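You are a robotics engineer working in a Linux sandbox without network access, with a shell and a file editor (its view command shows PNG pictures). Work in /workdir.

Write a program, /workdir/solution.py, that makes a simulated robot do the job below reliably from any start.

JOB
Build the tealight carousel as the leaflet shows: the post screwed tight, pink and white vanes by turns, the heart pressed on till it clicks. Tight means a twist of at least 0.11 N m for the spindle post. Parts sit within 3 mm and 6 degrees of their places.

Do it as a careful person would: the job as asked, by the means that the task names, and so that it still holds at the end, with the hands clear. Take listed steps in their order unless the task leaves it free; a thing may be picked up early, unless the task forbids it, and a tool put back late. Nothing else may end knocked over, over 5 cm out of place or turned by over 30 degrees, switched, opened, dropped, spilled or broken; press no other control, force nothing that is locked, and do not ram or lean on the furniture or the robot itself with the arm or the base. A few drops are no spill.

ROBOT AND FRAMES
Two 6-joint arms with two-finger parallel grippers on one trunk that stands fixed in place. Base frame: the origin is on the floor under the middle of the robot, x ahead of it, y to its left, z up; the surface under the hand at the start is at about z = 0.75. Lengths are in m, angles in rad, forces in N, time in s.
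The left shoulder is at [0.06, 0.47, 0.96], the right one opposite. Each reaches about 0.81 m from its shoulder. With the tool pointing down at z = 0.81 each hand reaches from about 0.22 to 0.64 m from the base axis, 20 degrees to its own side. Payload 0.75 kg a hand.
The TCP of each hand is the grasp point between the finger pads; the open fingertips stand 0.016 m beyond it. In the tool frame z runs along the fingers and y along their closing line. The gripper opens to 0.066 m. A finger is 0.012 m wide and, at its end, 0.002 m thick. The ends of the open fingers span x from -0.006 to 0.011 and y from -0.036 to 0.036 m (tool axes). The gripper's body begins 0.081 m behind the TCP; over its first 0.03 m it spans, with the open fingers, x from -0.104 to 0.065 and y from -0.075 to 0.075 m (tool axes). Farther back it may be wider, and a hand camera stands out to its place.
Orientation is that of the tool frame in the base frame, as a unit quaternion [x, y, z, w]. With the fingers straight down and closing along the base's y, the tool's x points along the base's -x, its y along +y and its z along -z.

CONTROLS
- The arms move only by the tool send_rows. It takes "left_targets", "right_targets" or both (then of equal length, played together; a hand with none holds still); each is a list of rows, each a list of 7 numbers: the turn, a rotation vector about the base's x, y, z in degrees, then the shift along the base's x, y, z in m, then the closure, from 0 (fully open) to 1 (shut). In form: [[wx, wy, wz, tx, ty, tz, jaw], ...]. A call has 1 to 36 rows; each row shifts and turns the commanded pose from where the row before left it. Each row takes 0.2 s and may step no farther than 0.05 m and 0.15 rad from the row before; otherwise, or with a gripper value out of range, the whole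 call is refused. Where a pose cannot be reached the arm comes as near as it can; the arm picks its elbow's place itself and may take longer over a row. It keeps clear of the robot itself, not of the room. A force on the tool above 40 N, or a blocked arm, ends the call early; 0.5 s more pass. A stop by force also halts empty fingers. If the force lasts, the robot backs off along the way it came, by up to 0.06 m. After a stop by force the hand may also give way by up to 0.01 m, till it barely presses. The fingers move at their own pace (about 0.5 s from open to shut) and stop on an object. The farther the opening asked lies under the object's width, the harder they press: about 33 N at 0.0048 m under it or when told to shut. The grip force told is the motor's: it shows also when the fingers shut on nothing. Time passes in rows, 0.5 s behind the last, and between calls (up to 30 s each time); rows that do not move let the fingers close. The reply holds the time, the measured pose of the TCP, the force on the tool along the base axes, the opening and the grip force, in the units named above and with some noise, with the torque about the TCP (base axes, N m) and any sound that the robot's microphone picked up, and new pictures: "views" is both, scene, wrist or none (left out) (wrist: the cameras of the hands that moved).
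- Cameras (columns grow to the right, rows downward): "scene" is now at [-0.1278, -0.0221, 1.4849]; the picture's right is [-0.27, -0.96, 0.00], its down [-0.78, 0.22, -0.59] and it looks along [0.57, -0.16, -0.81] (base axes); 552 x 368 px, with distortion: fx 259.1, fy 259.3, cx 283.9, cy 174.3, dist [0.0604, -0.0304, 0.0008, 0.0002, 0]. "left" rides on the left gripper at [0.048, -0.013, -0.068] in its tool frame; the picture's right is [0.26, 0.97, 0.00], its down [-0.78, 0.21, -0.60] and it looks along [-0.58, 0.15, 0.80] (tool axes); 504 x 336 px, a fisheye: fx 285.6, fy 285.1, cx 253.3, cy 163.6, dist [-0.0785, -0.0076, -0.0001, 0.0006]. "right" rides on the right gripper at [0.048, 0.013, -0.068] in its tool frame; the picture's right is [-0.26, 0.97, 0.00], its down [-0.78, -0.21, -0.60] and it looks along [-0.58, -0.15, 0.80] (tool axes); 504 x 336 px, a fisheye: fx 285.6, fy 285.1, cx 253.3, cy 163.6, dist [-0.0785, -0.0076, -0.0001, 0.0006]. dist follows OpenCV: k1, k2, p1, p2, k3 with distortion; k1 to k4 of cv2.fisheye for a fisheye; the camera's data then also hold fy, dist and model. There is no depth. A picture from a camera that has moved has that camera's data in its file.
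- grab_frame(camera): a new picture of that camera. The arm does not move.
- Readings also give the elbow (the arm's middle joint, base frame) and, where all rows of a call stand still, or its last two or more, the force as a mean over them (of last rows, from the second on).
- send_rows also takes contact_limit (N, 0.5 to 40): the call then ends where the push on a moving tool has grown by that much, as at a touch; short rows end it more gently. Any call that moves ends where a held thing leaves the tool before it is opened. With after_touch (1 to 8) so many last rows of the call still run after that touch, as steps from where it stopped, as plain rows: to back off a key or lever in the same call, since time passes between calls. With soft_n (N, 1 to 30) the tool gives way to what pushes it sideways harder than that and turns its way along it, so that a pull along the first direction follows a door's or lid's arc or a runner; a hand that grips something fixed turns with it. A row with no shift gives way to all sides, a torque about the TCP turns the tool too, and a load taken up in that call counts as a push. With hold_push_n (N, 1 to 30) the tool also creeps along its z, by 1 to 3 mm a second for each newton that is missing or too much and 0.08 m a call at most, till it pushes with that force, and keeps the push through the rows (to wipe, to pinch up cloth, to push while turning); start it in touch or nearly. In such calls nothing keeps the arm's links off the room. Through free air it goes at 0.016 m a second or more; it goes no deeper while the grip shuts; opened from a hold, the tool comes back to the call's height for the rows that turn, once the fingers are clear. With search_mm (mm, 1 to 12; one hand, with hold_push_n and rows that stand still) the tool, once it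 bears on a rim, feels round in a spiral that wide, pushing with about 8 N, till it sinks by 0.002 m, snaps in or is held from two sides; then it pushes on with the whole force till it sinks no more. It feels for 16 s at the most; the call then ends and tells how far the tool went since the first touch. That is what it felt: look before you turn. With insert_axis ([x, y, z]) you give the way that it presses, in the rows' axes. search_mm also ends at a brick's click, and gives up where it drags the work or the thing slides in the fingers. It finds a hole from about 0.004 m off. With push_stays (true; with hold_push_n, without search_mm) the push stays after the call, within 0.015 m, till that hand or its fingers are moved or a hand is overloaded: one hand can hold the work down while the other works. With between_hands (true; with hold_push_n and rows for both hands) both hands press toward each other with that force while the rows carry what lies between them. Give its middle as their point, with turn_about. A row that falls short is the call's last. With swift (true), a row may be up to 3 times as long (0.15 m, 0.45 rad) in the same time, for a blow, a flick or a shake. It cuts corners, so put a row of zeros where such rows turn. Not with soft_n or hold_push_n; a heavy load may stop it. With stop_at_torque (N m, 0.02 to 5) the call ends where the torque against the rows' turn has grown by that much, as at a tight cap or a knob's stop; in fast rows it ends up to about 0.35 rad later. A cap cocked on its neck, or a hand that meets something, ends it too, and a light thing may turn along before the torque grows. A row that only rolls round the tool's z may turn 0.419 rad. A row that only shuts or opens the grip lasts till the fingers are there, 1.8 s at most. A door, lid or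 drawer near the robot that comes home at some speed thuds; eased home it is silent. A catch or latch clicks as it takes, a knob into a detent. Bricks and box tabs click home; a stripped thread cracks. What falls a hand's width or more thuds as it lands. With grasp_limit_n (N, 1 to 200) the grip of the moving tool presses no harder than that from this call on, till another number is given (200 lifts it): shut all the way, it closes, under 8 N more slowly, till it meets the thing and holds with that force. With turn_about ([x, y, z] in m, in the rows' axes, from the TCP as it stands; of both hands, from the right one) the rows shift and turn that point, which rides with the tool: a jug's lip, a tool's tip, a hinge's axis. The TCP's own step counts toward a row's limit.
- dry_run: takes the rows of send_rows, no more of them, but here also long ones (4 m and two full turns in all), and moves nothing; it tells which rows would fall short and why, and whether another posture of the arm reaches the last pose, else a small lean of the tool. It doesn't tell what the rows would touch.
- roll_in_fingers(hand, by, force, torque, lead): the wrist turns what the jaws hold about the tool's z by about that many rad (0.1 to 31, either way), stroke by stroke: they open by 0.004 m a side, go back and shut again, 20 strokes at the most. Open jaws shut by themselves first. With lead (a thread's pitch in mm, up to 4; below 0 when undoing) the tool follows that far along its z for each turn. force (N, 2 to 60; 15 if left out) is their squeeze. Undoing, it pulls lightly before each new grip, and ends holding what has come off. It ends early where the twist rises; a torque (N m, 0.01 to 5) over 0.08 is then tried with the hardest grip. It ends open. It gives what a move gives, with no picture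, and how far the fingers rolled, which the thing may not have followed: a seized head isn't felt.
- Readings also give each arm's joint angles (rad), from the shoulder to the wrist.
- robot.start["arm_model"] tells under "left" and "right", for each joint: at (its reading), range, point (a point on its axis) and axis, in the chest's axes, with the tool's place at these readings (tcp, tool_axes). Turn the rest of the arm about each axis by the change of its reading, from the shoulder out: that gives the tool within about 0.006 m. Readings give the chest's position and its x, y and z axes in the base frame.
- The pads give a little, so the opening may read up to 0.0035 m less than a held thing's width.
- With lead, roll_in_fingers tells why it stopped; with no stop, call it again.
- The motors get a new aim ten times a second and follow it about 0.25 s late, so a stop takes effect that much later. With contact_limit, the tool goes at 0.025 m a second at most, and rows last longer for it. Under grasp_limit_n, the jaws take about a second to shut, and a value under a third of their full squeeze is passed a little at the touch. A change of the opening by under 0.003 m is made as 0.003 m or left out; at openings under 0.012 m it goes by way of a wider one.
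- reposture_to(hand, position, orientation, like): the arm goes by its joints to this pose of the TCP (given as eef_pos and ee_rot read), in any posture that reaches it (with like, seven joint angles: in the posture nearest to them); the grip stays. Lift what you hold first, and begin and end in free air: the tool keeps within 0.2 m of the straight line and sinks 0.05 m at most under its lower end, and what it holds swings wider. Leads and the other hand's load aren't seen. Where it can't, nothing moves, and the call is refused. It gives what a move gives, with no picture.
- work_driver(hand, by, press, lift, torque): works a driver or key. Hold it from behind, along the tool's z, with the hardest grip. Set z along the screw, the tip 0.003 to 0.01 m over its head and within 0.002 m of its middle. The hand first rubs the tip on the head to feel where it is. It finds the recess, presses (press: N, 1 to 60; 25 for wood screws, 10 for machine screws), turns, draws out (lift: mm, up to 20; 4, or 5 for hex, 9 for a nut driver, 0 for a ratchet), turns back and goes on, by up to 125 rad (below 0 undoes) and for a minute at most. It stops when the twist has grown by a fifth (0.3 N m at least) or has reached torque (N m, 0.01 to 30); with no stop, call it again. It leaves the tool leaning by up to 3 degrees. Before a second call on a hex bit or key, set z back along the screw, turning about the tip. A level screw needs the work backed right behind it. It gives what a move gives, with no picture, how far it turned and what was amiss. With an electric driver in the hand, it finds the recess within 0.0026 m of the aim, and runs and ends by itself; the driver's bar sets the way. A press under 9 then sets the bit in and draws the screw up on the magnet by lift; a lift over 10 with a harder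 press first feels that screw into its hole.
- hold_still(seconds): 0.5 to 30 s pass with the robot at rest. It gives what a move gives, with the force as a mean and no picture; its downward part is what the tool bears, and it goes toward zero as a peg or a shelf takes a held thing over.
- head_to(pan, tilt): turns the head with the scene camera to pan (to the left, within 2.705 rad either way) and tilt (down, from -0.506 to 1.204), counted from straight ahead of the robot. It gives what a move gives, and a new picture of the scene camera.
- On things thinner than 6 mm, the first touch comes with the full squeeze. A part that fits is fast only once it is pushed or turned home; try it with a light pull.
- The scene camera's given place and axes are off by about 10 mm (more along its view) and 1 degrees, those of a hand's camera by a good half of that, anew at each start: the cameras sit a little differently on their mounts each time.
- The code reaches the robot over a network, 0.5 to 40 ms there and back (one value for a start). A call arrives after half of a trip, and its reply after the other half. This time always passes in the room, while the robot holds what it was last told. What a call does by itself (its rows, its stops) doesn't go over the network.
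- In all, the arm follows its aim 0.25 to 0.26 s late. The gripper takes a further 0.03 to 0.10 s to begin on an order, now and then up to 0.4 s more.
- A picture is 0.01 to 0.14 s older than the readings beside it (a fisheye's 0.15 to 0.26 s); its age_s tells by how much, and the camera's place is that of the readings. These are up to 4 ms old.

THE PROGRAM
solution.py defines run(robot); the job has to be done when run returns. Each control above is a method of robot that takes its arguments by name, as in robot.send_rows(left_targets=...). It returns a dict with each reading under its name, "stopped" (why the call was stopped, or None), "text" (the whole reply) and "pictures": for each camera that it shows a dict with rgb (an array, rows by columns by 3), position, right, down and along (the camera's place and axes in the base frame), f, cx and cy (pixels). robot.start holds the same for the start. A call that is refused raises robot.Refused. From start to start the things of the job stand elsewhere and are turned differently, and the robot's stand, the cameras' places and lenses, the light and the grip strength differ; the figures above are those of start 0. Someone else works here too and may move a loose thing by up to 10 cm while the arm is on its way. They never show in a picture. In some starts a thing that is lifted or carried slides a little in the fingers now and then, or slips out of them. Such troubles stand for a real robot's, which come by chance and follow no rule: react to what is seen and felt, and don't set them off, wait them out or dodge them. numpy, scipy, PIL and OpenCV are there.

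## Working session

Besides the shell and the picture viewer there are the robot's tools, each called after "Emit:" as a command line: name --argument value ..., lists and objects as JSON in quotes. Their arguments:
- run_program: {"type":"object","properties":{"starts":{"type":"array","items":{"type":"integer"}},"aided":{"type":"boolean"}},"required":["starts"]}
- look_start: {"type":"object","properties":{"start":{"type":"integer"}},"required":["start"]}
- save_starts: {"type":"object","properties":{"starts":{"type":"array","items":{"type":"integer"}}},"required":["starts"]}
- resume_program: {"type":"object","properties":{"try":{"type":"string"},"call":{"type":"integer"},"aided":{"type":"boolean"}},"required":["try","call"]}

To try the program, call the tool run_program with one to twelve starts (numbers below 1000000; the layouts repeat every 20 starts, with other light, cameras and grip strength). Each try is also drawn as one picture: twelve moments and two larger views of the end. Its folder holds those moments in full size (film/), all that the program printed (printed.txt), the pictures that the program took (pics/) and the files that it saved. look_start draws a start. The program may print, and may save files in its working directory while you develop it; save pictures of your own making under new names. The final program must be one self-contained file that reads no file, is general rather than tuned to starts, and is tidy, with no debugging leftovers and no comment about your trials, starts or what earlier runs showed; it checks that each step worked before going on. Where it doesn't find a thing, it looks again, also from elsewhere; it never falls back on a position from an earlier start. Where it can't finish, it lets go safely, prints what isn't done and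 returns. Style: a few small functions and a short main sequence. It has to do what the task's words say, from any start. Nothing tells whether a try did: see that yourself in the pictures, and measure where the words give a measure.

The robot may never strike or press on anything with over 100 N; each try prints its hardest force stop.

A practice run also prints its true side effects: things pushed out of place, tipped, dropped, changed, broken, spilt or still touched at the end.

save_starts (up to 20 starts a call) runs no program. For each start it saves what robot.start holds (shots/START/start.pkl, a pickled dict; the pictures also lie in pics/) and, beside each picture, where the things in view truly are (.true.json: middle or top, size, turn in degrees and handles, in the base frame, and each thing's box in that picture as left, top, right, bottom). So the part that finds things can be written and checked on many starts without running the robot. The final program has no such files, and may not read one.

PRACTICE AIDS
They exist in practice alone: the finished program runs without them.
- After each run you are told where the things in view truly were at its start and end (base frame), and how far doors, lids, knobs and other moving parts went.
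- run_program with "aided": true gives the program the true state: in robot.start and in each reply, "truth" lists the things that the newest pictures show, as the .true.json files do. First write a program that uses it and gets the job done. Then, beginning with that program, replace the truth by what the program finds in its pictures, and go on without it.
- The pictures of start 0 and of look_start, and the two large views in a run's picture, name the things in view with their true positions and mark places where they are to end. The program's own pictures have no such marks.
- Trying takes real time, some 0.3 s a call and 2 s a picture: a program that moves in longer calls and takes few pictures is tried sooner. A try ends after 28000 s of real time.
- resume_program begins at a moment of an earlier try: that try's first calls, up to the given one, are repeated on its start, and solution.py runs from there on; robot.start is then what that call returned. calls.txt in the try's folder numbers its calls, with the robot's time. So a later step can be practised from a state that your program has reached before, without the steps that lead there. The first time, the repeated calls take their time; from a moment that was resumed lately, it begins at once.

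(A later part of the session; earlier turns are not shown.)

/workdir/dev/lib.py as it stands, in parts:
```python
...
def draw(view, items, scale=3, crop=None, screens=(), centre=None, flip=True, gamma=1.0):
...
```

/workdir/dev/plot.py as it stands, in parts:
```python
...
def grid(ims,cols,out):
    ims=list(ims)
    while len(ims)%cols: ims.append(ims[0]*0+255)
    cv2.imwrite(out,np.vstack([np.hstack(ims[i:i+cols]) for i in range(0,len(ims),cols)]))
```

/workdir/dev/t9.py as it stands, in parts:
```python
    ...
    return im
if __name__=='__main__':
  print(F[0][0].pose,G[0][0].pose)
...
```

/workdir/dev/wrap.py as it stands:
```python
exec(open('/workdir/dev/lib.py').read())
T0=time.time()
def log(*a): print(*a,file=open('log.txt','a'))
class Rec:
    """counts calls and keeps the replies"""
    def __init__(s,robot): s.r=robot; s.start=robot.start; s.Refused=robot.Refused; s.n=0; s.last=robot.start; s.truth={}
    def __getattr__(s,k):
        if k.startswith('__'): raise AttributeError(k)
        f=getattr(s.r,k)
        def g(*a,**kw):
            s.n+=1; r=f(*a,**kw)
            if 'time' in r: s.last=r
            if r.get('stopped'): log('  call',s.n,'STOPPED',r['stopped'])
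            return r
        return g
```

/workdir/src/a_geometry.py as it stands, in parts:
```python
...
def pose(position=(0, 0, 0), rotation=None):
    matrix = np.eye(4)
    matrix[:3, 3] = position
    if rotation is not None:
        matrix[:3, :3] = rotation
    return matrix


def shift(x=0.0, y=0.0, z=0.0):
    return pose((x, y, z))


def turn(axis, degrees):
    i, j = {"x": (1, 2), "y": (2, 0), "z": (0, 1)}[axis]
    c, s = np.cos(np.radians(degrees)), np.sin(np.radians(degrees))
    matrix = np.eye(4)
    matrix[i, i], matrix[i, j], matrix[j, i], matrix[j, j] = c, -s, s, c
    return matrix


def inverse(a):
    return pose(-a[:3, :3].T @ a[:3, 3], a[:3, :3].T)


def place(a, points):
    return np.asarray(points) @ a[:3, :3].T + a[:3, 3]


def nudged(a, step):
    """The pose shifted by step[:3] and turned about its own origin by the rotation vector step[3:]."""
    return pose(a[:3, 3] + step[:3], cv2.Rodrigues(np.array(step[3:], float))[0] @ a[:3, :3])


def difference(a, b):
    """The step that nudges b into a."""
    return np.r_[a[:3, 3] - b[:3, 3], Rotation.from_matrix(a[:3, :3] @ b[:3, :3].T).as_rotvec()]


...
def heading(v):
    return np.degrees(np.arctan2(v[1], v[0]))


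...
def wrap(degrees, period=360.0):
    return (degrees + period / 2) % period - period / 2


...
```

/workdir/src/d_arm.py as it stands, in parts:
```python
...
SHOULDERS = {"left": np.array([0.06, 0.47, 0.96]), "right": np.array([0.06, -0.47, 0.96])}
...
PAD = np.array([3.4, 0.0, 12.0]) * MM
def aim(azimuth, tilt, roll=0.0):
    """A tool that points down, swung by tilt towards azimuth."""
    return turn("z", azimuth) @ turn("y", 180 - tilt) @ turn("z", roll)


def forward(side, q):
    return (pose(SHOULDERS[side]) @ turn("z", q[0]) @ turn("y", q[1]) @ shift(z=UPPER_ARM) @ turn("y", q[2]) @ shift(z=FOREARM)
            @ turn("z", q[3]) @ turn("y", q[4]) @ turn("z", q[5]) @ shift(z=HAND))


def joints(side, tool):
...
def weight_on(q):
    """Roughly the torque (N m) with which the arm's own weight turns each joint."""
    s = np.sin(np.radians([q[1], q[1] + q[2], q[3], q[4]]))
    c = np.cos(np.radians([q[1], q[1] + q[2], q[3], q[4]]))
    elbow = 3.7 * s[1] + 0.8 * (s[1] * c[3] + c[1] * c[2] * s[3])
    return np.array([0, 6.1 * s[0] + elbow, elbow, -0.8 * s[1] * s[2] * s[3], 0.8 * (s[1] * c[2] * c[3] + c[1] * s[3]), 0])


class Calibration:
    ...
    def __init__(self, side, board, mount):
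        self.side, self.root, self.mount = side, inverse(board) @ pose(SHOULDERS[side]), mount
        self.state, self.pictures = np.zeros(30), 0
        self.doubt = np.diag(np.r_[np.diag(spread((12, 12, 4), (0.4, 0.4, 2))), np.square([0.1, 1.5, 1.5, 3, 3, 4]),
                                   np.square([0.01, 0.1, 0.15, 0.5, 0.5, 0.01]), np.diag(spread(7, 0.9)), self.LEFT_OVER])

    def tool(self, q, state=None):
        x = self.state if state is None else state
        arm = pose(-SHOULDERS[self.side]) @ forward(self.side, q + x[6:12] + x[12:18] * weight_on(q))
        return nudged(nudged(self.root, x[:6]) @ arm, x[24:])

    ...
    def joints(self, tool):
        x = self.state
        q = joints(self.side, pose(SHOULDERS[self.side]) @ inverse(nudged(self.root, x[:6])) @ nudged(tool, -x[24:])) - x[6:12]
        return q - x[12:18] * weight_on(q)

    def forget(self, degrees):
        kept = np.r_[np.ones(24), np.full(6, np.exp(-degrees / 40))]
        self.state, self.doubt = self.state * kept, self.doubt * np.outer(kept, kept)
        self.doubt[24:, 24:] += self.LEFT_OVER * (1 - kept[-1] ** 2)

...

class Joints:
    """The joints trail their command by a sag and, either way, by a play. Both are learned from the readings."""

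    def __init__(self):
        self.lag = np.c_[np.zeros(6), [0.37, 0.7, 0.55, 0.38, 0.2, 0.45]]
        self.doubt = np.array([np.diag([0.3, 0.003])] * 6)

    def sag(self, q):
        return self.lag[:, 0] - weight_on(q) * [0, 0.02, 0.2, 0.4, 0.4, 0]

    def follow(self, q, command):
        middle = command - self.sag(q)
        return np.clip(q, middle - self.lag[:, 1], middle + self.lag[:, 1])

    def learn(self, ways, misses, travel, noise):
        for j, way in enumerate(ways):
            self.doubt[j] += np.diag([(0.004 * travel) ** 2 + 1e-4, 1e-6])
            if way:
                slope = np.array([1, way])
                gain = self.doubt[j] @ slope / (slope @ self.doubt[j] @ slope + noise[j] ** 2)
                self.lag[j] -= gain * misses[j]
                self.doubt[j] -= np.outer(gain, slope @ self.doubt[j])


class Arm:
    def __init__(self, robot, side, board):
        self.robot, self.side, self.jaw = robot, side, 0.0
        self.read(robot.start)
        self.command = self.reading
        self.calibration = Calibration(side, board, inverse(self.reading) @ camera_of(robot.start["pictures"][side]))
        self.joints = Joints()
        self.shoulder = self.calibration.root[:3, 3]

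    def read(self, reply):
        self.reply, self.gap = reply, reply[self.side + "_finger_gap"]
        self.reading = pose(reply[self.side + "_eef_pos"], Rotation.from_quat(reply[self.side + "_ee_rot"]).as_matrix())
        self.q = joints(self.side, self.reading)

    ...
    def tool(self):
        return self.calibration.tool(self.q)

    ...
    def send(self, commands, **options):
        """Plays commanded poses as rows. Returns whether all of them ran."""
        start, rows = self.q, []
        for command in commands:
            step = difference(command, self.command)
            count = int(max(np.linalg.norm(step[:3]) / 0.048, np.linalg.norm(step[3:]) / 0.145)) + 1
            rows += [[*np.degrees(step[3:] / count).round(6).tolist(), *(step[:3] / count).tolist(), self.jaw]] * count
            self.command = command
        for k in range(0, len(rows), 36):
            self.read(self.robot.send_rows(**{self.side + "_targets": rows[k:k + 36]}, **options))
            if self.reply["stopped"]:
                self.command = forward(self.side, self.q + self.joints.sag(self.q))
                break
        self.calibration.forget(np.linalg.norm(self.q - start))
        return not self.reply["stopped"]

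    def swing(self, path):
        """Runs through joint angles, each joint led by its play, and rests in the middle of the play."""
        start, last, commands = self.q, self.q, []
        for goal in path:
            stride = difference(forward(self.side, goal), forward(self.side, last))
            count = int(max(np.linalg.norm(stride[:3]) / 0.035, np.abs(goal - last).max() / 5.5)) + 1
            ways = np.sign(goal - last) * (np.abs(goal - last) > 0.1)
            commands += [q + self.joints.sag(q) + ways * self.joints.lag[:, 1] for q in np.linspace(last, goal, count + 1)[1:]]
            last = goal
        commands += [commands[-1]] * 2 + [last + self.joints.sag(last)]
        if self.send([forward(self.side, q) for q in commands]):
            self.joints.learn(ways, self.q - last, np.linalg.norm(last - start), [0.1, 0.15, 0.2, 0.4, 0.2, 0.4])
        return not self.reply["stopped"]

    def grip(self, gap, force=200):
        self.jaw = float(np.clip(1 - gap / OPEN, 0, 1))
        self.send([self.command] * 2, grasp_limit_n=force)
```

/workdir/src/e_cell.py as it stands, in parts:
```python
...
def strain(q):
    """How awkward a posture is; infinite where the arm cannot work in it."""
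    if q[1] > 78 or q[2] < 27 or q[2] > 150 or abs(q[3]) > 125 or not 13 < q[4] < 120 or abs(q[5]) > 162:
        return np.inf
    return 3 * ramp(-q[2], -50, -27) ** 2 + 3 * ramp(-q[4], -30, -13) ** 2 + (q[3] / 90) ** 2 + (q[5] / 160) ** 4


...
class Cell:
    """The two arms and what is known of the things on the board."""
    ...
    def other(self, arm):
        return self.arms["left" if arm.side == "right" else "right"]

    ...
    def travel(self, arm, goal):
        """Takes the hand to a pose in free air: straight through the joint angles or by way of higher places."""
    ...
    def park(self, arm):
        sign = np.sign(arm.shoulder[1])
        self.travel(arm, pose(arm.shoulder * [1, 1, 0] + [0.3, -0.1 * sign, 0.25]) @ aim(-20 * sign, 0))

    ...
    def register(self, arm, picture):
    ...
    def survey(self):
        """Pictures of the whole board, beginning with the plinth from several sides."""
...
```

```bash
cd /workdir; sed -i 's/self.doubt\[24:, 24:\] += self.LEFT_OVER \* (1 - kept\[-1\] \*\* 2)/self.doubt[24:, 24:] += np.diag(self.LEFT_OVER) * (1 - kept[-1] ** 2)/; s/spread((12, 12, 4), (0.4, 0.4, 2))/spread((20, 20, 4), (0.4, 0.4, 2))/' src/d_arm.py
cat > dev/replay.py <<'E'
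exec(open('/workdir/dev/lib.py').read())
class FakeRobot: pass
def replay(path,verbose=False):
    OUT,MOV,C=pickle.load(open(path,'rb'))[:3]
    cell=Cell.__new__(Cell); cell.parts=[]; rb=FakeRobot(); cell.robot=rb
    cell.board=pose(SHOULDERS['left'])@inverse(C['left'][1]); cell.arms={}
    for h in SHOULDERS:
        o=next(o for o in OUT if o['side']==h); rb.start=dict(o['reply'],pictures={h:o['picture']}); cell.arms[h]=Arm(rb,h,cell.board)
    V=[]
    for o in OUT:
        for a in cell.arms.values():
            q=a.q; a.read(o['reply']); a.calibration.forget(np.linalg.norm(a.q-q))
        arm=cell.arms[o['side']]; v=cell.register(arm,o['picture']); x=arm.calibration.state; V.append(v); v.side=arm.side
        if verbose: print(arm.side[0],round(v.found.support,2),v.found.count,(difference(v.found.pose,np.eye(4))*1000).round(1),x[6:18].round(2),(x[24:]*1000).round(1))
    return cell,V,OUT,MOV
if __name__=='__main__':
    import sys
    cell,V,OUT,MOV=replay(sys.argv[1],True)
    grid([draw(v,[(KIT,np.eye(4))],1) for v in V[:9]+V[12:15]],3,'v/a.png')
E
rm -f v/*.png; python dev/replay.py runs/009_start0/survey.pkl | sed 's/  */ /g'
```

```text
l 0.84 1090 [23.7 9.8 -0.6 0.2 3.4 5.5] [-0. -0.05 0.07 0.38 -0.15 -0.85 -0. -0. 0. 0. -0. -0. ] [-0. -0. -0. 0. -0. 0.]
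l 0.89 1369 [-0.2 -1.5 0.1 0.8 -1.7 1.8] [-0. 0.11 -0.39 0.04 -0.08 0.1 -0. 0.02 -0.01 0. 0.06 -0. ] [ 0. 0. -0. 0. 0.1 -0. ]
l 0.82 1120 [-1.2 0.4 -1.8 -1.1 2.6 -0.4] [-0. 0.38 -0.04 0.24 -0.08 0.29 -0. -0.04 -0.01 -0.15 -0.01 -0. ] [-0. -0. 0.1 0.1 -0.1 -0. ]
l 0.75 1481 [-0.5 -0. -0.2 0.1 1.2 -0.8] [-0. 0.35 0.02 0.26 -0.17 0.21 -0. -0.04 -0. -0.12 0.1 -0. ] [ 0. -0. 0. 0. -0.1 0.1]
l 0.8 584 [-0.4 -0.1 -1.4 0.1 2.6 -0.7] [-0. -0.11 0.15 0.27 -0.21 0.18 0. 0. -0.02 -0.23 0.02 0. ] [-0. 0.1 0.1 0.1 -0.2 0.2]
l 0.82 355 [-0.1 0.4 -1.3 0.5 -0. -1. ] [-0. -0.11 0.11 0.15 -0.21 0.16 -0. -0.02 0.02 -0.05 -0.04 -0. ] [-0. 0.1 0.2 -0.3 -0.1 0.3]
l 0.79 595 [ 0.4 -0.5 0.4 -1.4 0.1 0.7] [-0. -0.25 -0.01 0.17 -0.13 0.22 -0. -0.01 0.04 -0.02 -0.03 -0. ] [-0.1 0.1 0.1 0.4 0.1 -0.4]
l 0.83 562 [-0.3 0.4 -0.5 0.9 0.5 0.1] [-0. -0.22 0.01 0.14 -0.25 0.22 -0. -0.03 0.07 -0.05 -0.04 -0. ] [ 0. -0. 0.1 -0.4 -0.2 -0. ]
l 0.85 958 [-0. 0.2 -0.4 1.3 -0.2 0. ] [-0. -0.11 0.07 0.12 -0.26 0.21 -0. -0.03 0.04 -0.09 -0.06 -0. ] [ 0. -0. 0.2 -0.7 0. 0. ]
r 0.87 1156 [ 28.2 4.6 0.2 34. 31.2 -97.7] [ 0. -0.22 0.34 -1.71 -0.02 -3.7 0. -0.01 0.01 0. -0. 0. ] [-0. -0. -0. 0. -0. 0.]
r 0.79 1036 [-1.2 2.2 0.2 4.5 -0.4 3.7] [ 0. -0.31 0.13 -0.83 0.38 -5.12 0. -0. 0.01 0.01 0.1 0. ] [-0. -0.1 0. 0. -0.1 -0.3]
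r 0.84 1417 [-1.2 2. 0.4 2.2 3.1 3.6] [-0. 0.38 -1.64 -1.04 1.46 -5.44 -0. 0. -0.06 -0.21 0.18 -0. ] [ 0.2 -0.2 -0. -0.2 -0.5 -0.4]
r 0.79 1331 [-3.9 4.8 0.2 9. 6.6 6.7] [ 0. -0.27 -0.86 -1.97 1.12 -4.29 0. 0.06 -0.01 -0.28 0.04 0. ] [ 0.1 -0.2 -0.2 -0.3 0.1 -0.6]
r 0.83 305 [-1.1 -0.6 -0.9 -0.9 1.4 0.1] [ 0. -0.31 -0.85 -1.82 1.09 -4.14 0. 0.07 0.01 -0.38 0.07 0. ] [ 0.1 -0. -0.1 -0. -0. -0.3]
r 0.85 418 [-1.1 -0.3 0.4 3.3 3.8 -0.7] [ 0. -0.62 -0.68 -1.78 1.03 -4.03 0. 0.04 0.04 -0.55 0.19 0. ] [ 0.1 0. 0. -0.1 -0.4 0.1]
r 0.81 307 [-0.9 0.3 0.2 1.5 2.1 0.7] [ 0. -0.49 -0.44 -1.74 0.83 -4.06 -0. 0.02 -0.01 -0.49 0.11 -0. ] [ 0.2 -0.1 0. -0.4 -0.7 -0.4]
r 0.89 498 [-1. 0.5 0.4 0.8 2.1 0.7] [ 0. -0.3 -0.26 -1.72 0.54 -4.13 0. 0.01 -0.03 -0.23 0.09 0. ] [ 0.4 -0.2 -0.1 -0.6 -1. -0.5]
r 0.79 571 [-0.8 0.7 0.3 1.1 2. 1.2] [ 0. -0.13 -0.19 -1.66 0.26 -4.25 0. -0.01 -0.02 -0.04 -0.03 0. ] [ 0.3 -0.2 -0.1 -0.6 -0.8 -0.5]
```

View /workdir/v/a.png

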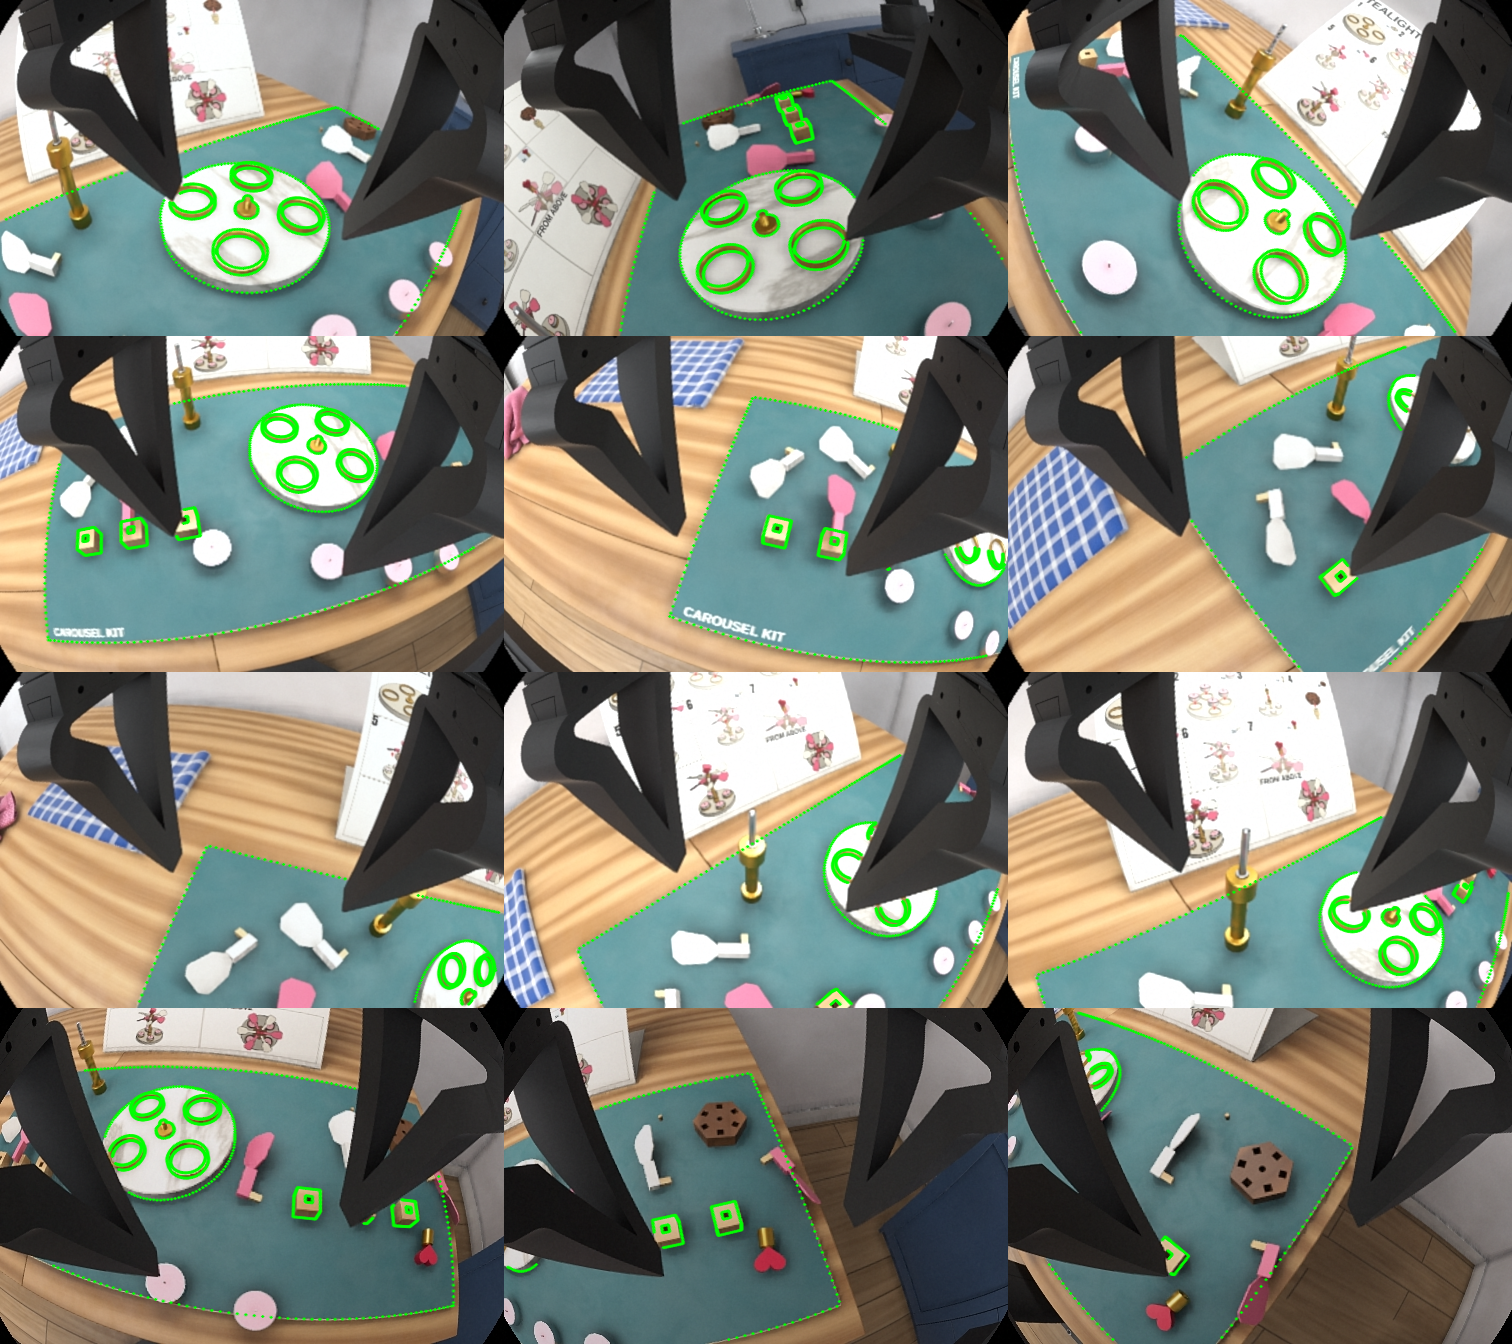

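```bash
cd /workdir; cat > solution.py <<'E'
exec(open('/workdir/dev/wrap.py').read())
def run(robot):
    robot=Rec(robot); cell=Cell(robot); R=cell.arms['right']; cell.park(cell.arms['left'])
    A=pose([.47,-.12,.93])@aim(42,25); B=pose([.42,-.3,.95])@aim(10,5,50); out=[]
    def note(tag):
        e=difference(R.reading,A); out.append((tag,e,R.q-joints('right',A),R.reply['right_ft_force'])); log(tag,(e[:3]*1000).round(1),np.degrees(e[3:]).round(2),(R.q-joints('right',A)).round(2))
    def line(a,b,n): return [nudged(a,difference(b,a)*k/n) for k in range(1,n+1)]
    for mode in ['one']*4+['trail']*3+['two']*4+['repo']*3+['shift']*4:
        if mode=='shift':
            C=shift(-.05,-.18,.02)@A; R.send(line(R.command,C,6)); R.send(line(C,A,6)+[A]); note(mode); continue
        R.send(line(R.command,B,8))
        if mode=='one': R.send(line(B,A,9)+[A]); note(mode)
        if mode=='trail': R.send(line(B,A,9)+[A]*6); note(mode)
        if mode=='two':
            M=nudged(A,difference(B,A)*.03); R.send(line(B,M,9)); R.send([A,A]); note(mode)
        if mode=='repo':
            R.read(robot.reposture_to(hand='right',position=A[:3,3].tolist(),orientation=Rotation.from_matrix(A[:3,:3]).as_quat().tolist())); R.command=A; note(mode); log(R.reply['text'][:300].replace('\n',' | '))
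            R.send([shift(z=1e-5)@A]*3); note('  tiny after')
E
```

```text
(no output)
```

Emit:
run_program --starts '[0]' --aided true

```text
start 0: the program ran to its end; ended at 134 s after 45 calls; force stops 0; side effects: none; picture: runs/010_start0/film.png
truly, at the start (base frame, m): pink tealight middle [0.386, 0.081, 0.77], turned -117.0 degrees; pink tealight middle [0.346, -0.031, 0.77], turned -105.0 degrees; pink tealight middle [0.318, -0.108, 0.77], turned -34.0 degrees; pink tealight middle [0.305, -0.192, 0.77], turned 0.0 degrees; rotor hub middle [0.543, -0.379, 0.768], turned -10.0 degrees; pink vane middle [0.459, -0.179, 0.77], turned -10.0 degrees; white vane middle [0.552, 0.16, 0.77], turned 55.0 degrees; pink vane middle [0.456, 0.167, 0.78], turned 0.0 degrees; white vane middle [0.515, -0.29, 0.77], turned 7.0 degrees; pink vane middle [0.449, -0.438, 0.766], turned -162.0 degrees; white vane middle [0.501, 0.248, 0.77], turned 149.0 degrees; spindle post middle [0.58, 0.085, 0.828], turned -90.0 degrees; heart finial middle [0.378, -0.389, 0.767], turned -99.0 degrees; carousel kit board middle [0.47, -0.065, 0.764], turned -90.0 degrees; carousel plinth middle [0.49, -0.065, 0.775], turned -90.0 degrees
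truly, at the end (base frame, m): pink tealight middle [0.386, 0.081, 0.77], turned -117.0 degrees; pink tealight middle [0.346, -0.031, 0.77], turned -105.0 degrees; pink tealight middle [0.318, -0.108, 0.77], turned -34.0 degrees; pink tealight middle [0.305, -0.192, 0.77], turned 0.0 degrees; rotor hub middle [0.543, -0.379, 0.768], turned -10.0 degrees; pink vane middle [0.459, -0.179, 0.77], turned -10.0 degrees; white vane middle [0.552, 0.16, 0.77], turned 55.0 degrees; pink vane middle [0.456, 0.167, 0.78], turned 0.0 degrees; white vane middle [0.515, -0.29, 0.77], turned 7.0 degrees; pink vane middle [0.449, -0.438, 0.766], turned -162.0 degrees; white vane middle [0.501, 0.248, 0.77], turned 149.0 degrees; spindle post middle [0.58, 0.085, 0.828], turned -90.0 degrees; heart finial middle [0.378, -0.389, 0.767], turned -99.0 degrees; carousel plinth middle [0.49, -0.065, 0.775], turned -90.0 degrees; carousel kit board middle [0.47, -0.065, 0.764], turned -90.0 degrees; carousel leaflet middle [0.789, -0.062, 0.883], turned -93.0 degrees
```

```bash
cd /workdir; cat runs/010_start0/log.txt | sed 's/  */ /g' | cut -c1-200
```

```text
one [-2.5 -5.5 -4.3] [-0.03 0.54 -0.57] [-0.36 -0.5 1.55 0.31 -0.62 0.1 ]
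one [-1. -5.3 -3.2] [-0.2 0.6 -0.47] [-0.44 -0.27 0.91 0.28 -0.06 -0.07]
one [ 0.1 -5.7 -2.9] [-0.02 0.64 -0.18] [-0.68 -0.22 0.79 0.8 -0.06 -0.86]
one [ 0.3 -5.1 -3.9] [ 0.02 0.53 -0.19] [-0.63 -0.1 0.84 0.72 -0.33 -0.77]
trail [ 0.5 -4.2 -3.9] [0.29 0.61 0.13] [-0.72 -0.02 0.75 1.31 -0.42 -1.45]
trail [ 2.8 -5.6 -4.4] [0.29 0.61 0.13] [-1.04 0.18 0.54 1.5 -0.38 -1.87]
trail [ 3.2 -5.4 -2.9] [0.5 0.69 0.18] [-1.14 0.12 0.34 1.85 -0.2 -2.16]
two [ 4.3 -5.4 -5.2] [0.29 0.61 0.13] [-1.14 0.46 0.23 1.56 -0.37 -2. ]
two [ 5.1 -5. -5.5] [0.3 0.32 0.61] [-1.18 0.54 0.23 1.65 -0.66 -2.63]
two [ 4.5 -4.2 -6.1] [0.28 0.29 0.76] [-1.07 0.58 0.29 1.64 -0.77 -2.66]
two [ 5.4 -4.4 -5.2] [0.26 0.28 0.86] [-1.17 0.63 0.03 1.72 -0.54 -2.91]
repo [ -4.1 -5.8 -11.8] [-1.12 1.38 -0.49] [-0.15 0.4 1.24 -0.15 0.13 0.43]
time: 105.3 | left_eef_pos: [0.3618, 0.3681, 1.0203] | left_ee_rot: [0.173, 0.985, -0.013, 0.005] | left_ft_force: [0.3, -0.9, 0.2] | left_wrist_torque: [-0.02, 0.0, 0.01] | left_finger_gap: 0.0659 | 
 tiny after [ -3.7 -5.6 -11.6] [-1.25 1.33 -0.4 ] [-0.13 0.49 1.04 -0.29 0.28 0.42]
repo [ -3.7 -6.2 -11.3] [-1.35 1.67 -0.52] [-0.22 0.56 0.78 -0.13 0.81 0.39]
time: 111.8 | left_eef_pos: [0.3618, 0.3681, 1.0203] | left_ee_rot: [0.173, 0.985, -0.013, 0.005] | left_ft_force: [0.1, -0.3, 0.5] | left_wrist_torque: [-0.01, 0.02, 0.01] | left_finger_gap: 0.0659 |
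 tiny after [ -3.1 -5.7 -11.1] [-1.31 1.57 -0.53] [-0.21 0.63 0.65 -0.19 0.76 0.44]
repo [ -4.1 -5.6 -11.8] [-1.1 1.39 -0.59] [-0.12 0.42 1.21 -0.2 0.13 0.59]
time: 118.3 | left_eef_pos: [0.3618, 0.3681, 1.0203] | left_ee_rot: [0.173, 0.985, -0.013, 0.005] | left_ft_force: [0.9, 0.1, -0.1] | left_wrist_torque: [0.0, 0.0, 0.03] | left_finger_gap: 0.0659 | le
 tiny after [ -3.9 -5.3 -11.7] [-1.22 1.34 -0.51] [-0.07 0.5 1.05 -0.35 0.25 0.62]
shift [ -3.7 -3.7 -13.4] [-1.14 1.22 -0.14] [ 0. 0.77 1.01 -0.19 -0.11 0.23]
shift [ -3.6 -5.9 -11.9] [-1.12 1.23 -0.25] [-0.21 0.42 1.27 -0.1 -0.03 0.08]
shift [ -3.7 -5.8 -11.8] [-1.13 1.2 -0.1 ] [-0.2 0.4 1.28 -0.06 -0.03 -0.09]
shift [ -4.1 -5.7 -12.3] [-1.03 1.24 -0.08] [-0.21 0.38 1.43 0.1 -0.2 -0.18]
```

```bash
cd /workdir
cat > solution.py <<'E'
exec(open('/workdir/dev/wrap.py').read())
def run(robot):
    robot=Rec(robot); cell=Cell(robot); out=[]; rng=np.random.default_rng(1)
    for arm in cell.arms.values():
        cell.park(cell.other(arm)); s=np.sign(SHOULDERS[arm.side][1]); n=0
        while n<22:
            p=np.array([rng.uniform(.3,.52),s*rng.uniform(0.0,.4),rng.uniform(.97,1.02)]); A=pose(p)@aim(heading(p-SHOULDERS[arm.side])+rng.uniform(-50,50),rng.uniform(-10,45),rng.uniform(-80,80))
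            q=joints(arm.side,A)
            if strain(q)>2 or abs(q[3])>70: continue
            q0=arm.q; n+=1
            try: arm.read(robot.reposture_to(hand=arm.side,position=p.tolist(),orientation=Rotation.from_matrix(A[:3,:3]).as_quat().tolist()))
            except robot.Refused as e: log('refused',e); continue
            arm.command=A; out.append((arm.side,q0,q,arm.q,arm.reply['time']))
    pickle.dump(out,open('log.pkl','wb'))
E
```

```text
(no output)
```

Emit:
run_program --starts '[1,7]' --aided true

```text
start 1: the program ran to its end; ended at 87 s after 47 calls; force stops 0; side effects: none; picture: runs/011_start1/film.png
truly, at the start (base frame, m): pink tealight middle [0.353, 0.184, 0.77], turned -138.0 degrees; pink tealight middle [0.387, 0.061, 0.77], turned -32.0 degrees; pink tealight middle [0.375, -0.016, 0.77], turned 121.0 degrees; pink tealight middle [0.335, -0.115, 0.766], turned -76.0 degrees; rotor hub middle [0.394, -0.226, 0.768], turned -92.0 degrees; pink vane middle [0.54, -0.14, 0.77], turned 167.0 degrees; white vane middle [0.508, 0.171, 0.77], turned -157.0 degrees; pink vane middle [0.539, 0.346, 0.77], turned 68.0 degrees; white vane middle [0.506, -0.197, 0.78], turned 0.0 degrees; pink vane middle [0.528, -0.288, 0.766], turned -132.0 degrees; white vane middle [0.431, 0.377, 0.77], turned -156.0 degrees; spindle post middle [0.63, 0.185, 0.828], turned -90.0 degrees; heart finial middle [0.665, -0.281, 0.767], turned 36.0 degrees; carousel kit board middle [0.52, 0.035, 0.764], turned -90.0 degrees; carousel plinth middle [0.54, 0.035, 0.775], turned -90.0 degrees
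truly, at the end (base frame, m): pink tealight middle [0.353, 0.184, 0.77], turned -138.0 degrees; pink tealight middle [0.387, 0.061, 0.77], turned -32.0 degrees; pink tealight middle [0.375, -0.016, 0.77], turned 121.0 degrees; pink tealight middle [0.335, -0.115, 0.766], turned -76.0 degrees; rotor hub middle [0.394, -0.226, 0.768], turned -92.0 degrees; pink vane middle [0.54, -0.14, 0.77], turned 167.0 degrees; white vane middle [0.508, 0.171, 0.77], turned -157.0 degrees; pink vane middle [0.539, 0.346, 0.77], turned 68.0 degrees; white vane middle [0.506, -0.197, 0.78], turned 0.0 degrees; pink vane middle [0.528, -0.288, 0.766], turned -132.0 degrees; white vane middle [0.431, 0.377, 0.77], turned -156.0 degrees; spindle post middle [0.63, 0.185, 0.828], turned -90.0 degrees; heart finial middle [0.665, -0.281, 0.767], turned 36.0 degrees; carousel plinth middle [0.54, 0.035, 0.775], turned -90.0 degrees; carousel kit board middle [0.52, 0.035, 0.764], turned -90.0 degrees

start 7: the program ran to its end; ended at 87 s after 47 calls; force stops 0; side effects: none; picture: runs/011_start7/film.png
truly, at the start (base frame, m): pink tealight middle [0.418, 0.132, 0.77], turned -114.0 degrees; pink tealight middle [0.416, 0.004, 0.77], turned -76.0 degrees; pink tealight middle [0.394, -0.097, 0.77], turned 113.0 degrees; pink tealight middle [0.415, -0.176, 0.77], turned -60.0 degrees; rotor hub middle [0.64, -0.189, 0.768], turned -146.0 degrees; pink vane middle [0.506, -0.185, 0.78], turned 0.0 degrees; white vane middle [0.501, 0.108, 0.77], turned -173.0 degrees; pink vane middle [0.506, 0.217, 0.78], turned 0.0 degrees; white vane middle [0.506, -0.247, 0.78], turned 0.0 degrees; pink vane middle [0.546, -0.368, 0.764], turned -114.0 degrees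; white vane middle [0.555, 0.342, 0.764], turned 117.0 degrees; spindle post middle [0.63, 0.135, 0.828], turned -90.0 degrees; heart finial middle [0.425, -0.264, 0.767], turned 114.0 degrees; carousel kit board middle [0.52, -0.015, 0.764], turned -90.0 degrees; carousel plinth middle [0.54, -0.015, 0.775], turned -90.0 degrees
truly, at the end (base frame, m): pink tealight middle [0.418, 0.132, 0.77], turned -114.0 degrees; pink tealight middle [0.416, 0.004, 0.77], turned -76.0 degrees; pink tealight middle [0.394, -0.097, 0.77], turned 113.0 degrees; pink tealight middle [0.415, -0.176, 0.77], turned -60.0 degrees; rotor hub middle [0.64, -0.189, 0.768], turned -146.0 degrees; pink vane middle [0.506, -0.185, 0.78], turned 0.0 degrees; white vane middle [0.501, 0.108, 0.77], turned -173.0 degrees; pink vane middle [0.506, 0.217, 0.78], turned 0.0 degrees; white vane middle [0.506, -0.247, 0.78], turned 0.0 degrees; pink vane middle [0.546, -0.368, 0.764], turned -114.0 degrees; white vane middle [0.555, 0.342, 0.764], turned 117.0 degrees; spindle post middle [0.63, 0.135, 0.828], turned -90.0 degrees; heart finial middle [0.425, -0.264, 0.767], turned 114.0 degrees; carousel plinth middle [0.54, -0.015, 0.775], turned -90.0 degrees; carousel kit board middle [0.52, -0.015, 0.764], turned -90.0 degrees; carousel leaflet middle [0.818, -0.041, 0.883], turned -86.0 degrees
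```

```bash
cd /workdir; ls runs; python - <<'E'
exec(open('dev/lib.py').read())
for f in sorted(glob.glob('runs/01[1-2]*/log.pkl')):
  L=pickle.load(open(f,'rb')); print(f,np.diff([l[4] for l in L]).mean())
  for h in ('left','right'):
    S=[l for l in L if l[0]==h]; q0,c,q=(np.array([l[k] for l in S]) for k in (1,2,3)); G=np.array([weight_on(x) for x in q]); txt=h[0]
    for j in range(6):
        ok=np.abs(q-q0)[:,j]>3; A=np.c_[np.ones(len(q)),np.sign(c-q0)[:,j],G[:,j]][ok][:,:3 if 0<j<5 else 2]; y=(c-q)[ok,j]
        x=np.linalg.lstsq(A,y,rcond=None)[0]; txt+=f' | {x.round(2)} {(y-A@x).std():.2f}'
    print(txt)
E
```

```text
002_start1
003_start0
004_start0
005_start0
006_start0
007_start0
008_start0
009_start0
010_start0
011_start1
011_start7
runs/011_start1/log.pkl 1.8674418604651162
l | [0.04 0.25] 0.19 | [ 0.4   0.7  -0.22] 0.12 | [ 0.82  0.56 -0.36] 0.17 | [-0.04  0.29  0.11] 0.22 | [-0.03  0.12 -0.55] 0.20 | [0.02 0.41] 0.23
r | [0.02 0.23] 0.13 | [ 0.1   0.66 -0.17] 0.18 | [-0.4   0.6  -0.05] 0.19 | [-0.07  0.01 -1.52] 0.28 | [ 0.14  0.2  -0.86] 0.18 | [0.07 0.3 ] 0.40
runs/011_start7/log.pkl 1.8697674418604653
l | [0.04 0.11] 0.18 | [-0.01  0.65 -0.15] 0.07 | [ 1.47  0.48 -0.54] 0.10 | [-0.05  0.31 -0.06] 0.14 | [-0.02  0.14 -0.4 ] 0.10 | [-0.    0.45] 0.18
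r | [-0.02  0.26] 0.12 | [ 0.11  0.68 -0.18] 0.14 | [-0.67  0.54  0.05] 0.10 | [ 0.02  0.11 -1.38] 0.17 | [ 0.01  0.12 -0.61] 0.13 | [-0.06  0.31] 0.26
```

```bash
cd /workdir; python - <<'E'
s=open('src/d_arm.py').read()
a=s.index('class Joints:'); b=s.index('class Arm:')
s=s[:a]+'''def sag(q):
    """How far (degrees) the arm's weight pulls each joint off its command."""
    return weight_on(q) * [0, 0.16, 0.16, 0.7, 0.55, 0]


def best_shift(cost):
    """The shift of up to about 2 cm with the least cost, found on ever finer grids."""
    best = np.zeros(3)
    for size in (2.5 * MM, 0.8 * MM, 0.2 * MM, 0.05 * MM):
        trials = best + size * np.mgrid[-6:7, -6:7, -6:7].reshape(3, -1).T
        best = trials[np.argmin(cost(trials))]
    return best


'''+s[b:]
s=s.replace('''        self.command = self.reading
''','''        self.command = forward(side, self.q - sag(self.q))
        self.play, self.ways = np.array([0.32, 0.68, 0.55, 0.3, 0.16, 0.4]), np.zeros(6)
''').replace("        self.joints = Joints()\n","").replace("self.q + self.joints.sag(self.q)","self.q - sag(self.q)")
a=s.index('    def swing('); b=s.index('    def grip(')
s=s[:a]+'''    def correct(self, ways, misses, gain):
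        """Joints that were pushed show where the command truly stands, and on turning back how wide their play is."""
        self.command = forward(self.side, joints(self.side, self.command) + gain * misses * np.abs(ways))
        self.ways = np.where(ways, ways, self.ways)

    def swing(self, path):
        """Runs through joint angles, each joint led by its play, and rests in the middle of the play."""
        last, commands = self.q, []
        for goal in path:
            stride = difference(forward(self.side, goal), forward(self.side, last))
            count = int(max(np.linalg.norm(stride[:3]) / 0.035, np.abs(goal - last).max() / 5.5)) + 1
            ways = np.sign(goal - last) * (np.abs(goal - last) > 0.15)
            commands += [q - sag(q) + ways * self.play for q in np.linspace(last, goal, count + 1)[1:]]
            last = goal
        commands += [commands[-1]] * 2 + [last - sag(last)]
        if self.send([forward(self.side, q) for q in commands]):
            self.correct(ways, self.q - last, 0.9)
        return not self.reply["stopped"]

    def slide(self, offset, point=PAD, pace=0.006, learn=True):
        """Shifts a point of the tool along a straight line. The command does not turn, which keeps the motors' aim steady."""
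        q, command, commands = self.q, self.command, []
        start = place(self.calibration.tool(q), point)
        count = int(np.linalg.norm(offset) / pace) + 1
        for k in range(1, count + 1):
            here = place(self.calibration.tool(q), point)
            lever = np.array([place(self.calibration.tool(q + axis / 100), point) - here for axis in np.eye(6)]) * 100
            slack = joints(self.side, command) + sag(q) - q
            rates = np.array([joints(self.side, pose(MM * axis) @ command) + sag(q) - q - slack for axis in np.eye(3)]) / MM

            def moves(shifts):
                pull = slack + shifts @ rates
                return pull - np.clip(pull, -self.play, self.play)

            def tension(shifts):
                return (((slack + shifts @ rates) / self.play) ** 4).sum(-1)

            wanted = start + np.multiply(offset, k / count) - here
            step = best_shift(lambda s: ((moves(s) @ lever - wanted) ** 2).sum(-1) / MM ** 2 + 0.02 * (moves(s) ** 2).sum(-1) + 1e-4 * tension(s))
            command, moved = pose(step) @ command, moves(step)
            q, slack = q + moved, slack + step @ rates - moved
            commands.append(command)
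        ways, before = np.sign(moved) * (np.abs(moved) > 0.005), self.q
        done = self.send(commands + [command] * 2 + [pose(best_shift(tension)) @ command])
        if done and learn:
            self.play -= 0.1 * (ways * self.ways < 0) * np.clip(ways * (self.q - q), -0.2, 0.2)
            self.correct(np.where(np.abs(self.q - q) > 0.12, np.sign(self.q - before), ways), self.q - q, 0.6)
        self.dbg = (before, q, ways)
        return done

'''+s[b:]
open('src/d_arm.py','w').write(s)
E
cat > solution.py <<'E'
exec(open('/workdir/dev/wrap.py').read())
def run(robot):
    robot=Rec(robot); cell=Cell(robot); rng=np.random.default_rng(0); LOG=[]
    for arm in cell.arms.values():
      cell.park(cell.other(arm)); s=np.sign(arm.shoulder[1]); az=heading(-arm.shoulder)
      for p,a,t in [([-.03,s*.03,.165],az,35),([-.08,s*.25,.16],az/2,10)]:
        T=pose(p)@aim(a,t); cell.travel(arm,T)
        def note(tag):
            e=place(arm.tool,PAD)-place(T,PAD); e=turn('z',-az)[:3,:3]@e; w=np.degrees(difference(arm.tool,T)[3:]); LOG.append((tag,e,w,getattr(arm,'dbg',None),arm.q))
            log(tag,(e*1000).round(2),w.round(2),*([(arm.dbg[1]-arm.dbg[0]).round(2),(arm.q-arm.dbg[1]).round(2),arm.play.round(2)] if hasattr(arm,'dbg') else []))
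        def go(tag): arm.slide(place(T,PAD)-place(arm.tool,PAD)); note(tag)
        note('swing')
        for k in range(4): go(f'big{k}')
        for m in range(3):
            T=pose(rng.normal(0,1,3)*MM)@T
            for k in range(3): go(f'small{k}')
        for m in range(4): T=shift(z=-2*MM)@T; go('down')
        T=shift(z=30*MM)@T; go('long'); T=shift(z=-20*MM)@T; go('long')
        arm.read(robot.hold_still(seconds=5)); note('wait')
    pickle.dump(LOG,open('log.pkl','wb'))
E
cat > dev/t13.py <<'E'
import pickle,sys,glob,numpy as np
np.set_printoptions(precision=2, suppress=True, linewidth=200)
L=sum([pickle.load(open(f,'rb')) for f in glob.glob(f'runs/{sys.argv[1]}_*/log.pkl')],[])
for t in dict.fromkeys(l[0] for l in L):
    E=np.array([l[1] for l in L if l[0]==t])*1000; W=np.array([l[2] for l in L if l[0]==t]); print(f'{t:8}',len(E),'rms',np.sqrt((E**2).mean(0)),'med',np.median(np.abs(E),0),'max',np.abs(E).max(0),'deg',np.sqrt((W**2).mean(0)))
E
```

```text
(no output)
```

Emit:
run_program --starts '[1,7]' --aided true

```text
start 1: the program ran to its end; ended at 150 s after 87 calls; force stops 0; side effects: none; picture: runs/012_start1/film.png
truly, at the start (base frame, m): pink tealight middle [0.353, 0.184, 0.77], turned -138.0 degrees; pink tealight middle [0.387, 0.061, 0.77], turned -32.0 degrees; pink tealight middle [0.375, -0.016, 0.77], turned 121.0 degrees; pink tealight middle [0.335, -0.115, 0.766], turned -76.0 degrees; rotor hub middle [0.394, -0.226, 0.768], turned -92.0 degrees; pink vane middle [0.54, -0.14, 0.77], turned 167.0 degrees; white vane middle [0.508, 0.171, 0.77], turned -157.0 degrees; pink vane middle [0.539, 0.346, 0.77], turned 68.0 degrees; white vane middle [0.506, -0.197, 0.78], turned 0.0 degrees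; pink vane middle [0.528, -0.288, 0.766], turned -132.0 degrees; white vane middle [0.431, 0.377, 0.77], turned -156.0 degrees; spindle post middle [0.63, 0.185, 0.828], turned -90.0 degrees; heart finial middle [0.665, -0.281, 0.767], turned 36.0 degrees; carousel kit board middle [0.52, 0.035, 0.764], turned -90.0 degrees; carousel plinth middle [0.54, 0.035, 0.775], turned -90.0 degrees
truly, at the end (base frame, m): pink tealight middle [0.353, 0.184, 0.77], turned -138.0 degrees; pink tealight middle [0.387, 0.061, 0.77], turned -32.0 degrees; pink tealight middle [0.375, -0.016, 0.77], turned 121.0 degrees; pink tealight middle [0.335, -0.115, 0.766], turned -76.0 degrees; rotor hub middle [0.394, -0.226, 0.768], turned -92.0 degrees; pink vane middle [0.54, -0.14, 0.77], turned 167.0 degrees; white vane middle [0.508, 0.171, 0.77], turned -157.0 degrees; pink vane middle [0.539, 0.346, 0.77], turned 68.0 degrees; white vane middle [0.506, -0.197, 0.78], turned 0.0 degrees; pink vane middle [0.528, -0.288, 0.766], turned -132.0 degrees; white vane middle [0.431, 0.377, 0.77], turned -156.0 degrees; spindle post middle [0.63, 0.185, 0.828], turned -90.0 degrees; heart finial middle [0.665, -0.281, 0.767], turned 36.0 degrees; carousel plinth middle [0.54, 0.035, 0.775], turned -90.0 degrees; carousel kit board middle [0.52, 0.035, 0.764], turned -90.0 degrees; carousel leaflet middle [0.83, 0.009, 0.883], turned -94.0 degrees

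start 7: the program ran to its end; ended at 149 s after 87 calls; force stops 0; side effects: none; picture: runs/012_start7/film.png
truly, at the start (base frame, m): pink tealight middle [0.418, 0.132, 0.77], turned -114.0 degrees; pink tealight middle [0.416, 0.004, 0.77], turned -76.0 degrees; pink tealight middle [0.394, -0.097, 0.77], turned 113.0 degrees; pink tealight middle [0.415, -0.176, 0.77], turned -60.0 degrees; rotor hub middle [0.64, -0.189, 0.768], turned -146.0 degrees; pink vane middle [0.506, -0.185, 0.78], turned 0.0 degrees; white vane middle [0.501, 0.108, 0.77], turned -173.0 degrees; pink vane middle [0.506, 0.217, 0.78], turned 0.0 degrees; white vane middle [0.506, -0.247, 0.78], turned 0.0 degrees; pink vane middle [0.546, -0.368, 0.764], turned -114.0 degrees; white vane middle [0.555, 0.342, 0.764], turned 117.0 degrees; spindle post middle [0.63, 0.135, 0.828], turned -90.0 degrees; heart finial middle [0.425, -0.264, 0.767], turned 114.0 degrees; carousel kit board middle [0.52, -0.015, 0.764], turned -90.0 degrees; carousel plinth middle [0.54, -0.015, 0.775], turned -90.0 degrees
truly, at the end (base frame, m): pink tealight middle [0.418, 0.132, 0.77], turned -114.0 degrees; pink tealight middle [0.416, 0.004, 0.77], turned -76.0 degrees; pink tealight middle [0.394, -0.097, 0.77], turned 113.0 degrees; pink tealight middle [0.415, -0.176, 0.77], turned -60.0 degrees; rotor hub middle [0.64, -0.189, 0.768], turned -146.0 degrees; pink vane middle [0.506, -0.185, 0.78], turned 0.0 degrees; white vane middle [0.501, 0.108, 0.77], turned -173.0 degrees; pink vane middle [0.506, 0.217, 0.78], turned 0.0 degrees; white vane middle [0.506, -0.247, 0.78], turned 0.0 degrees; pink vane middle [0.546, -0.368, 0.764], turned -114.0 degrees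; white vane middle [0.555, 0.342, 0.764], turned 117.0 degrees; spindle post middle [0.63, 0.135, 0.828], turned -90.0 degrees; heart finial middle [0.425, -0.264, 0.767], turned 114.0 degrees; carousel plinth middle [0.54, -0.015, 0.775], turned -90.0 degrees; carousel kit board middle [0.52, -0.015, 0.764], turned -90.0 degrees; carousel leaflet middle [0.818, -0.041, 0.883], turned -86.0 degrees
```

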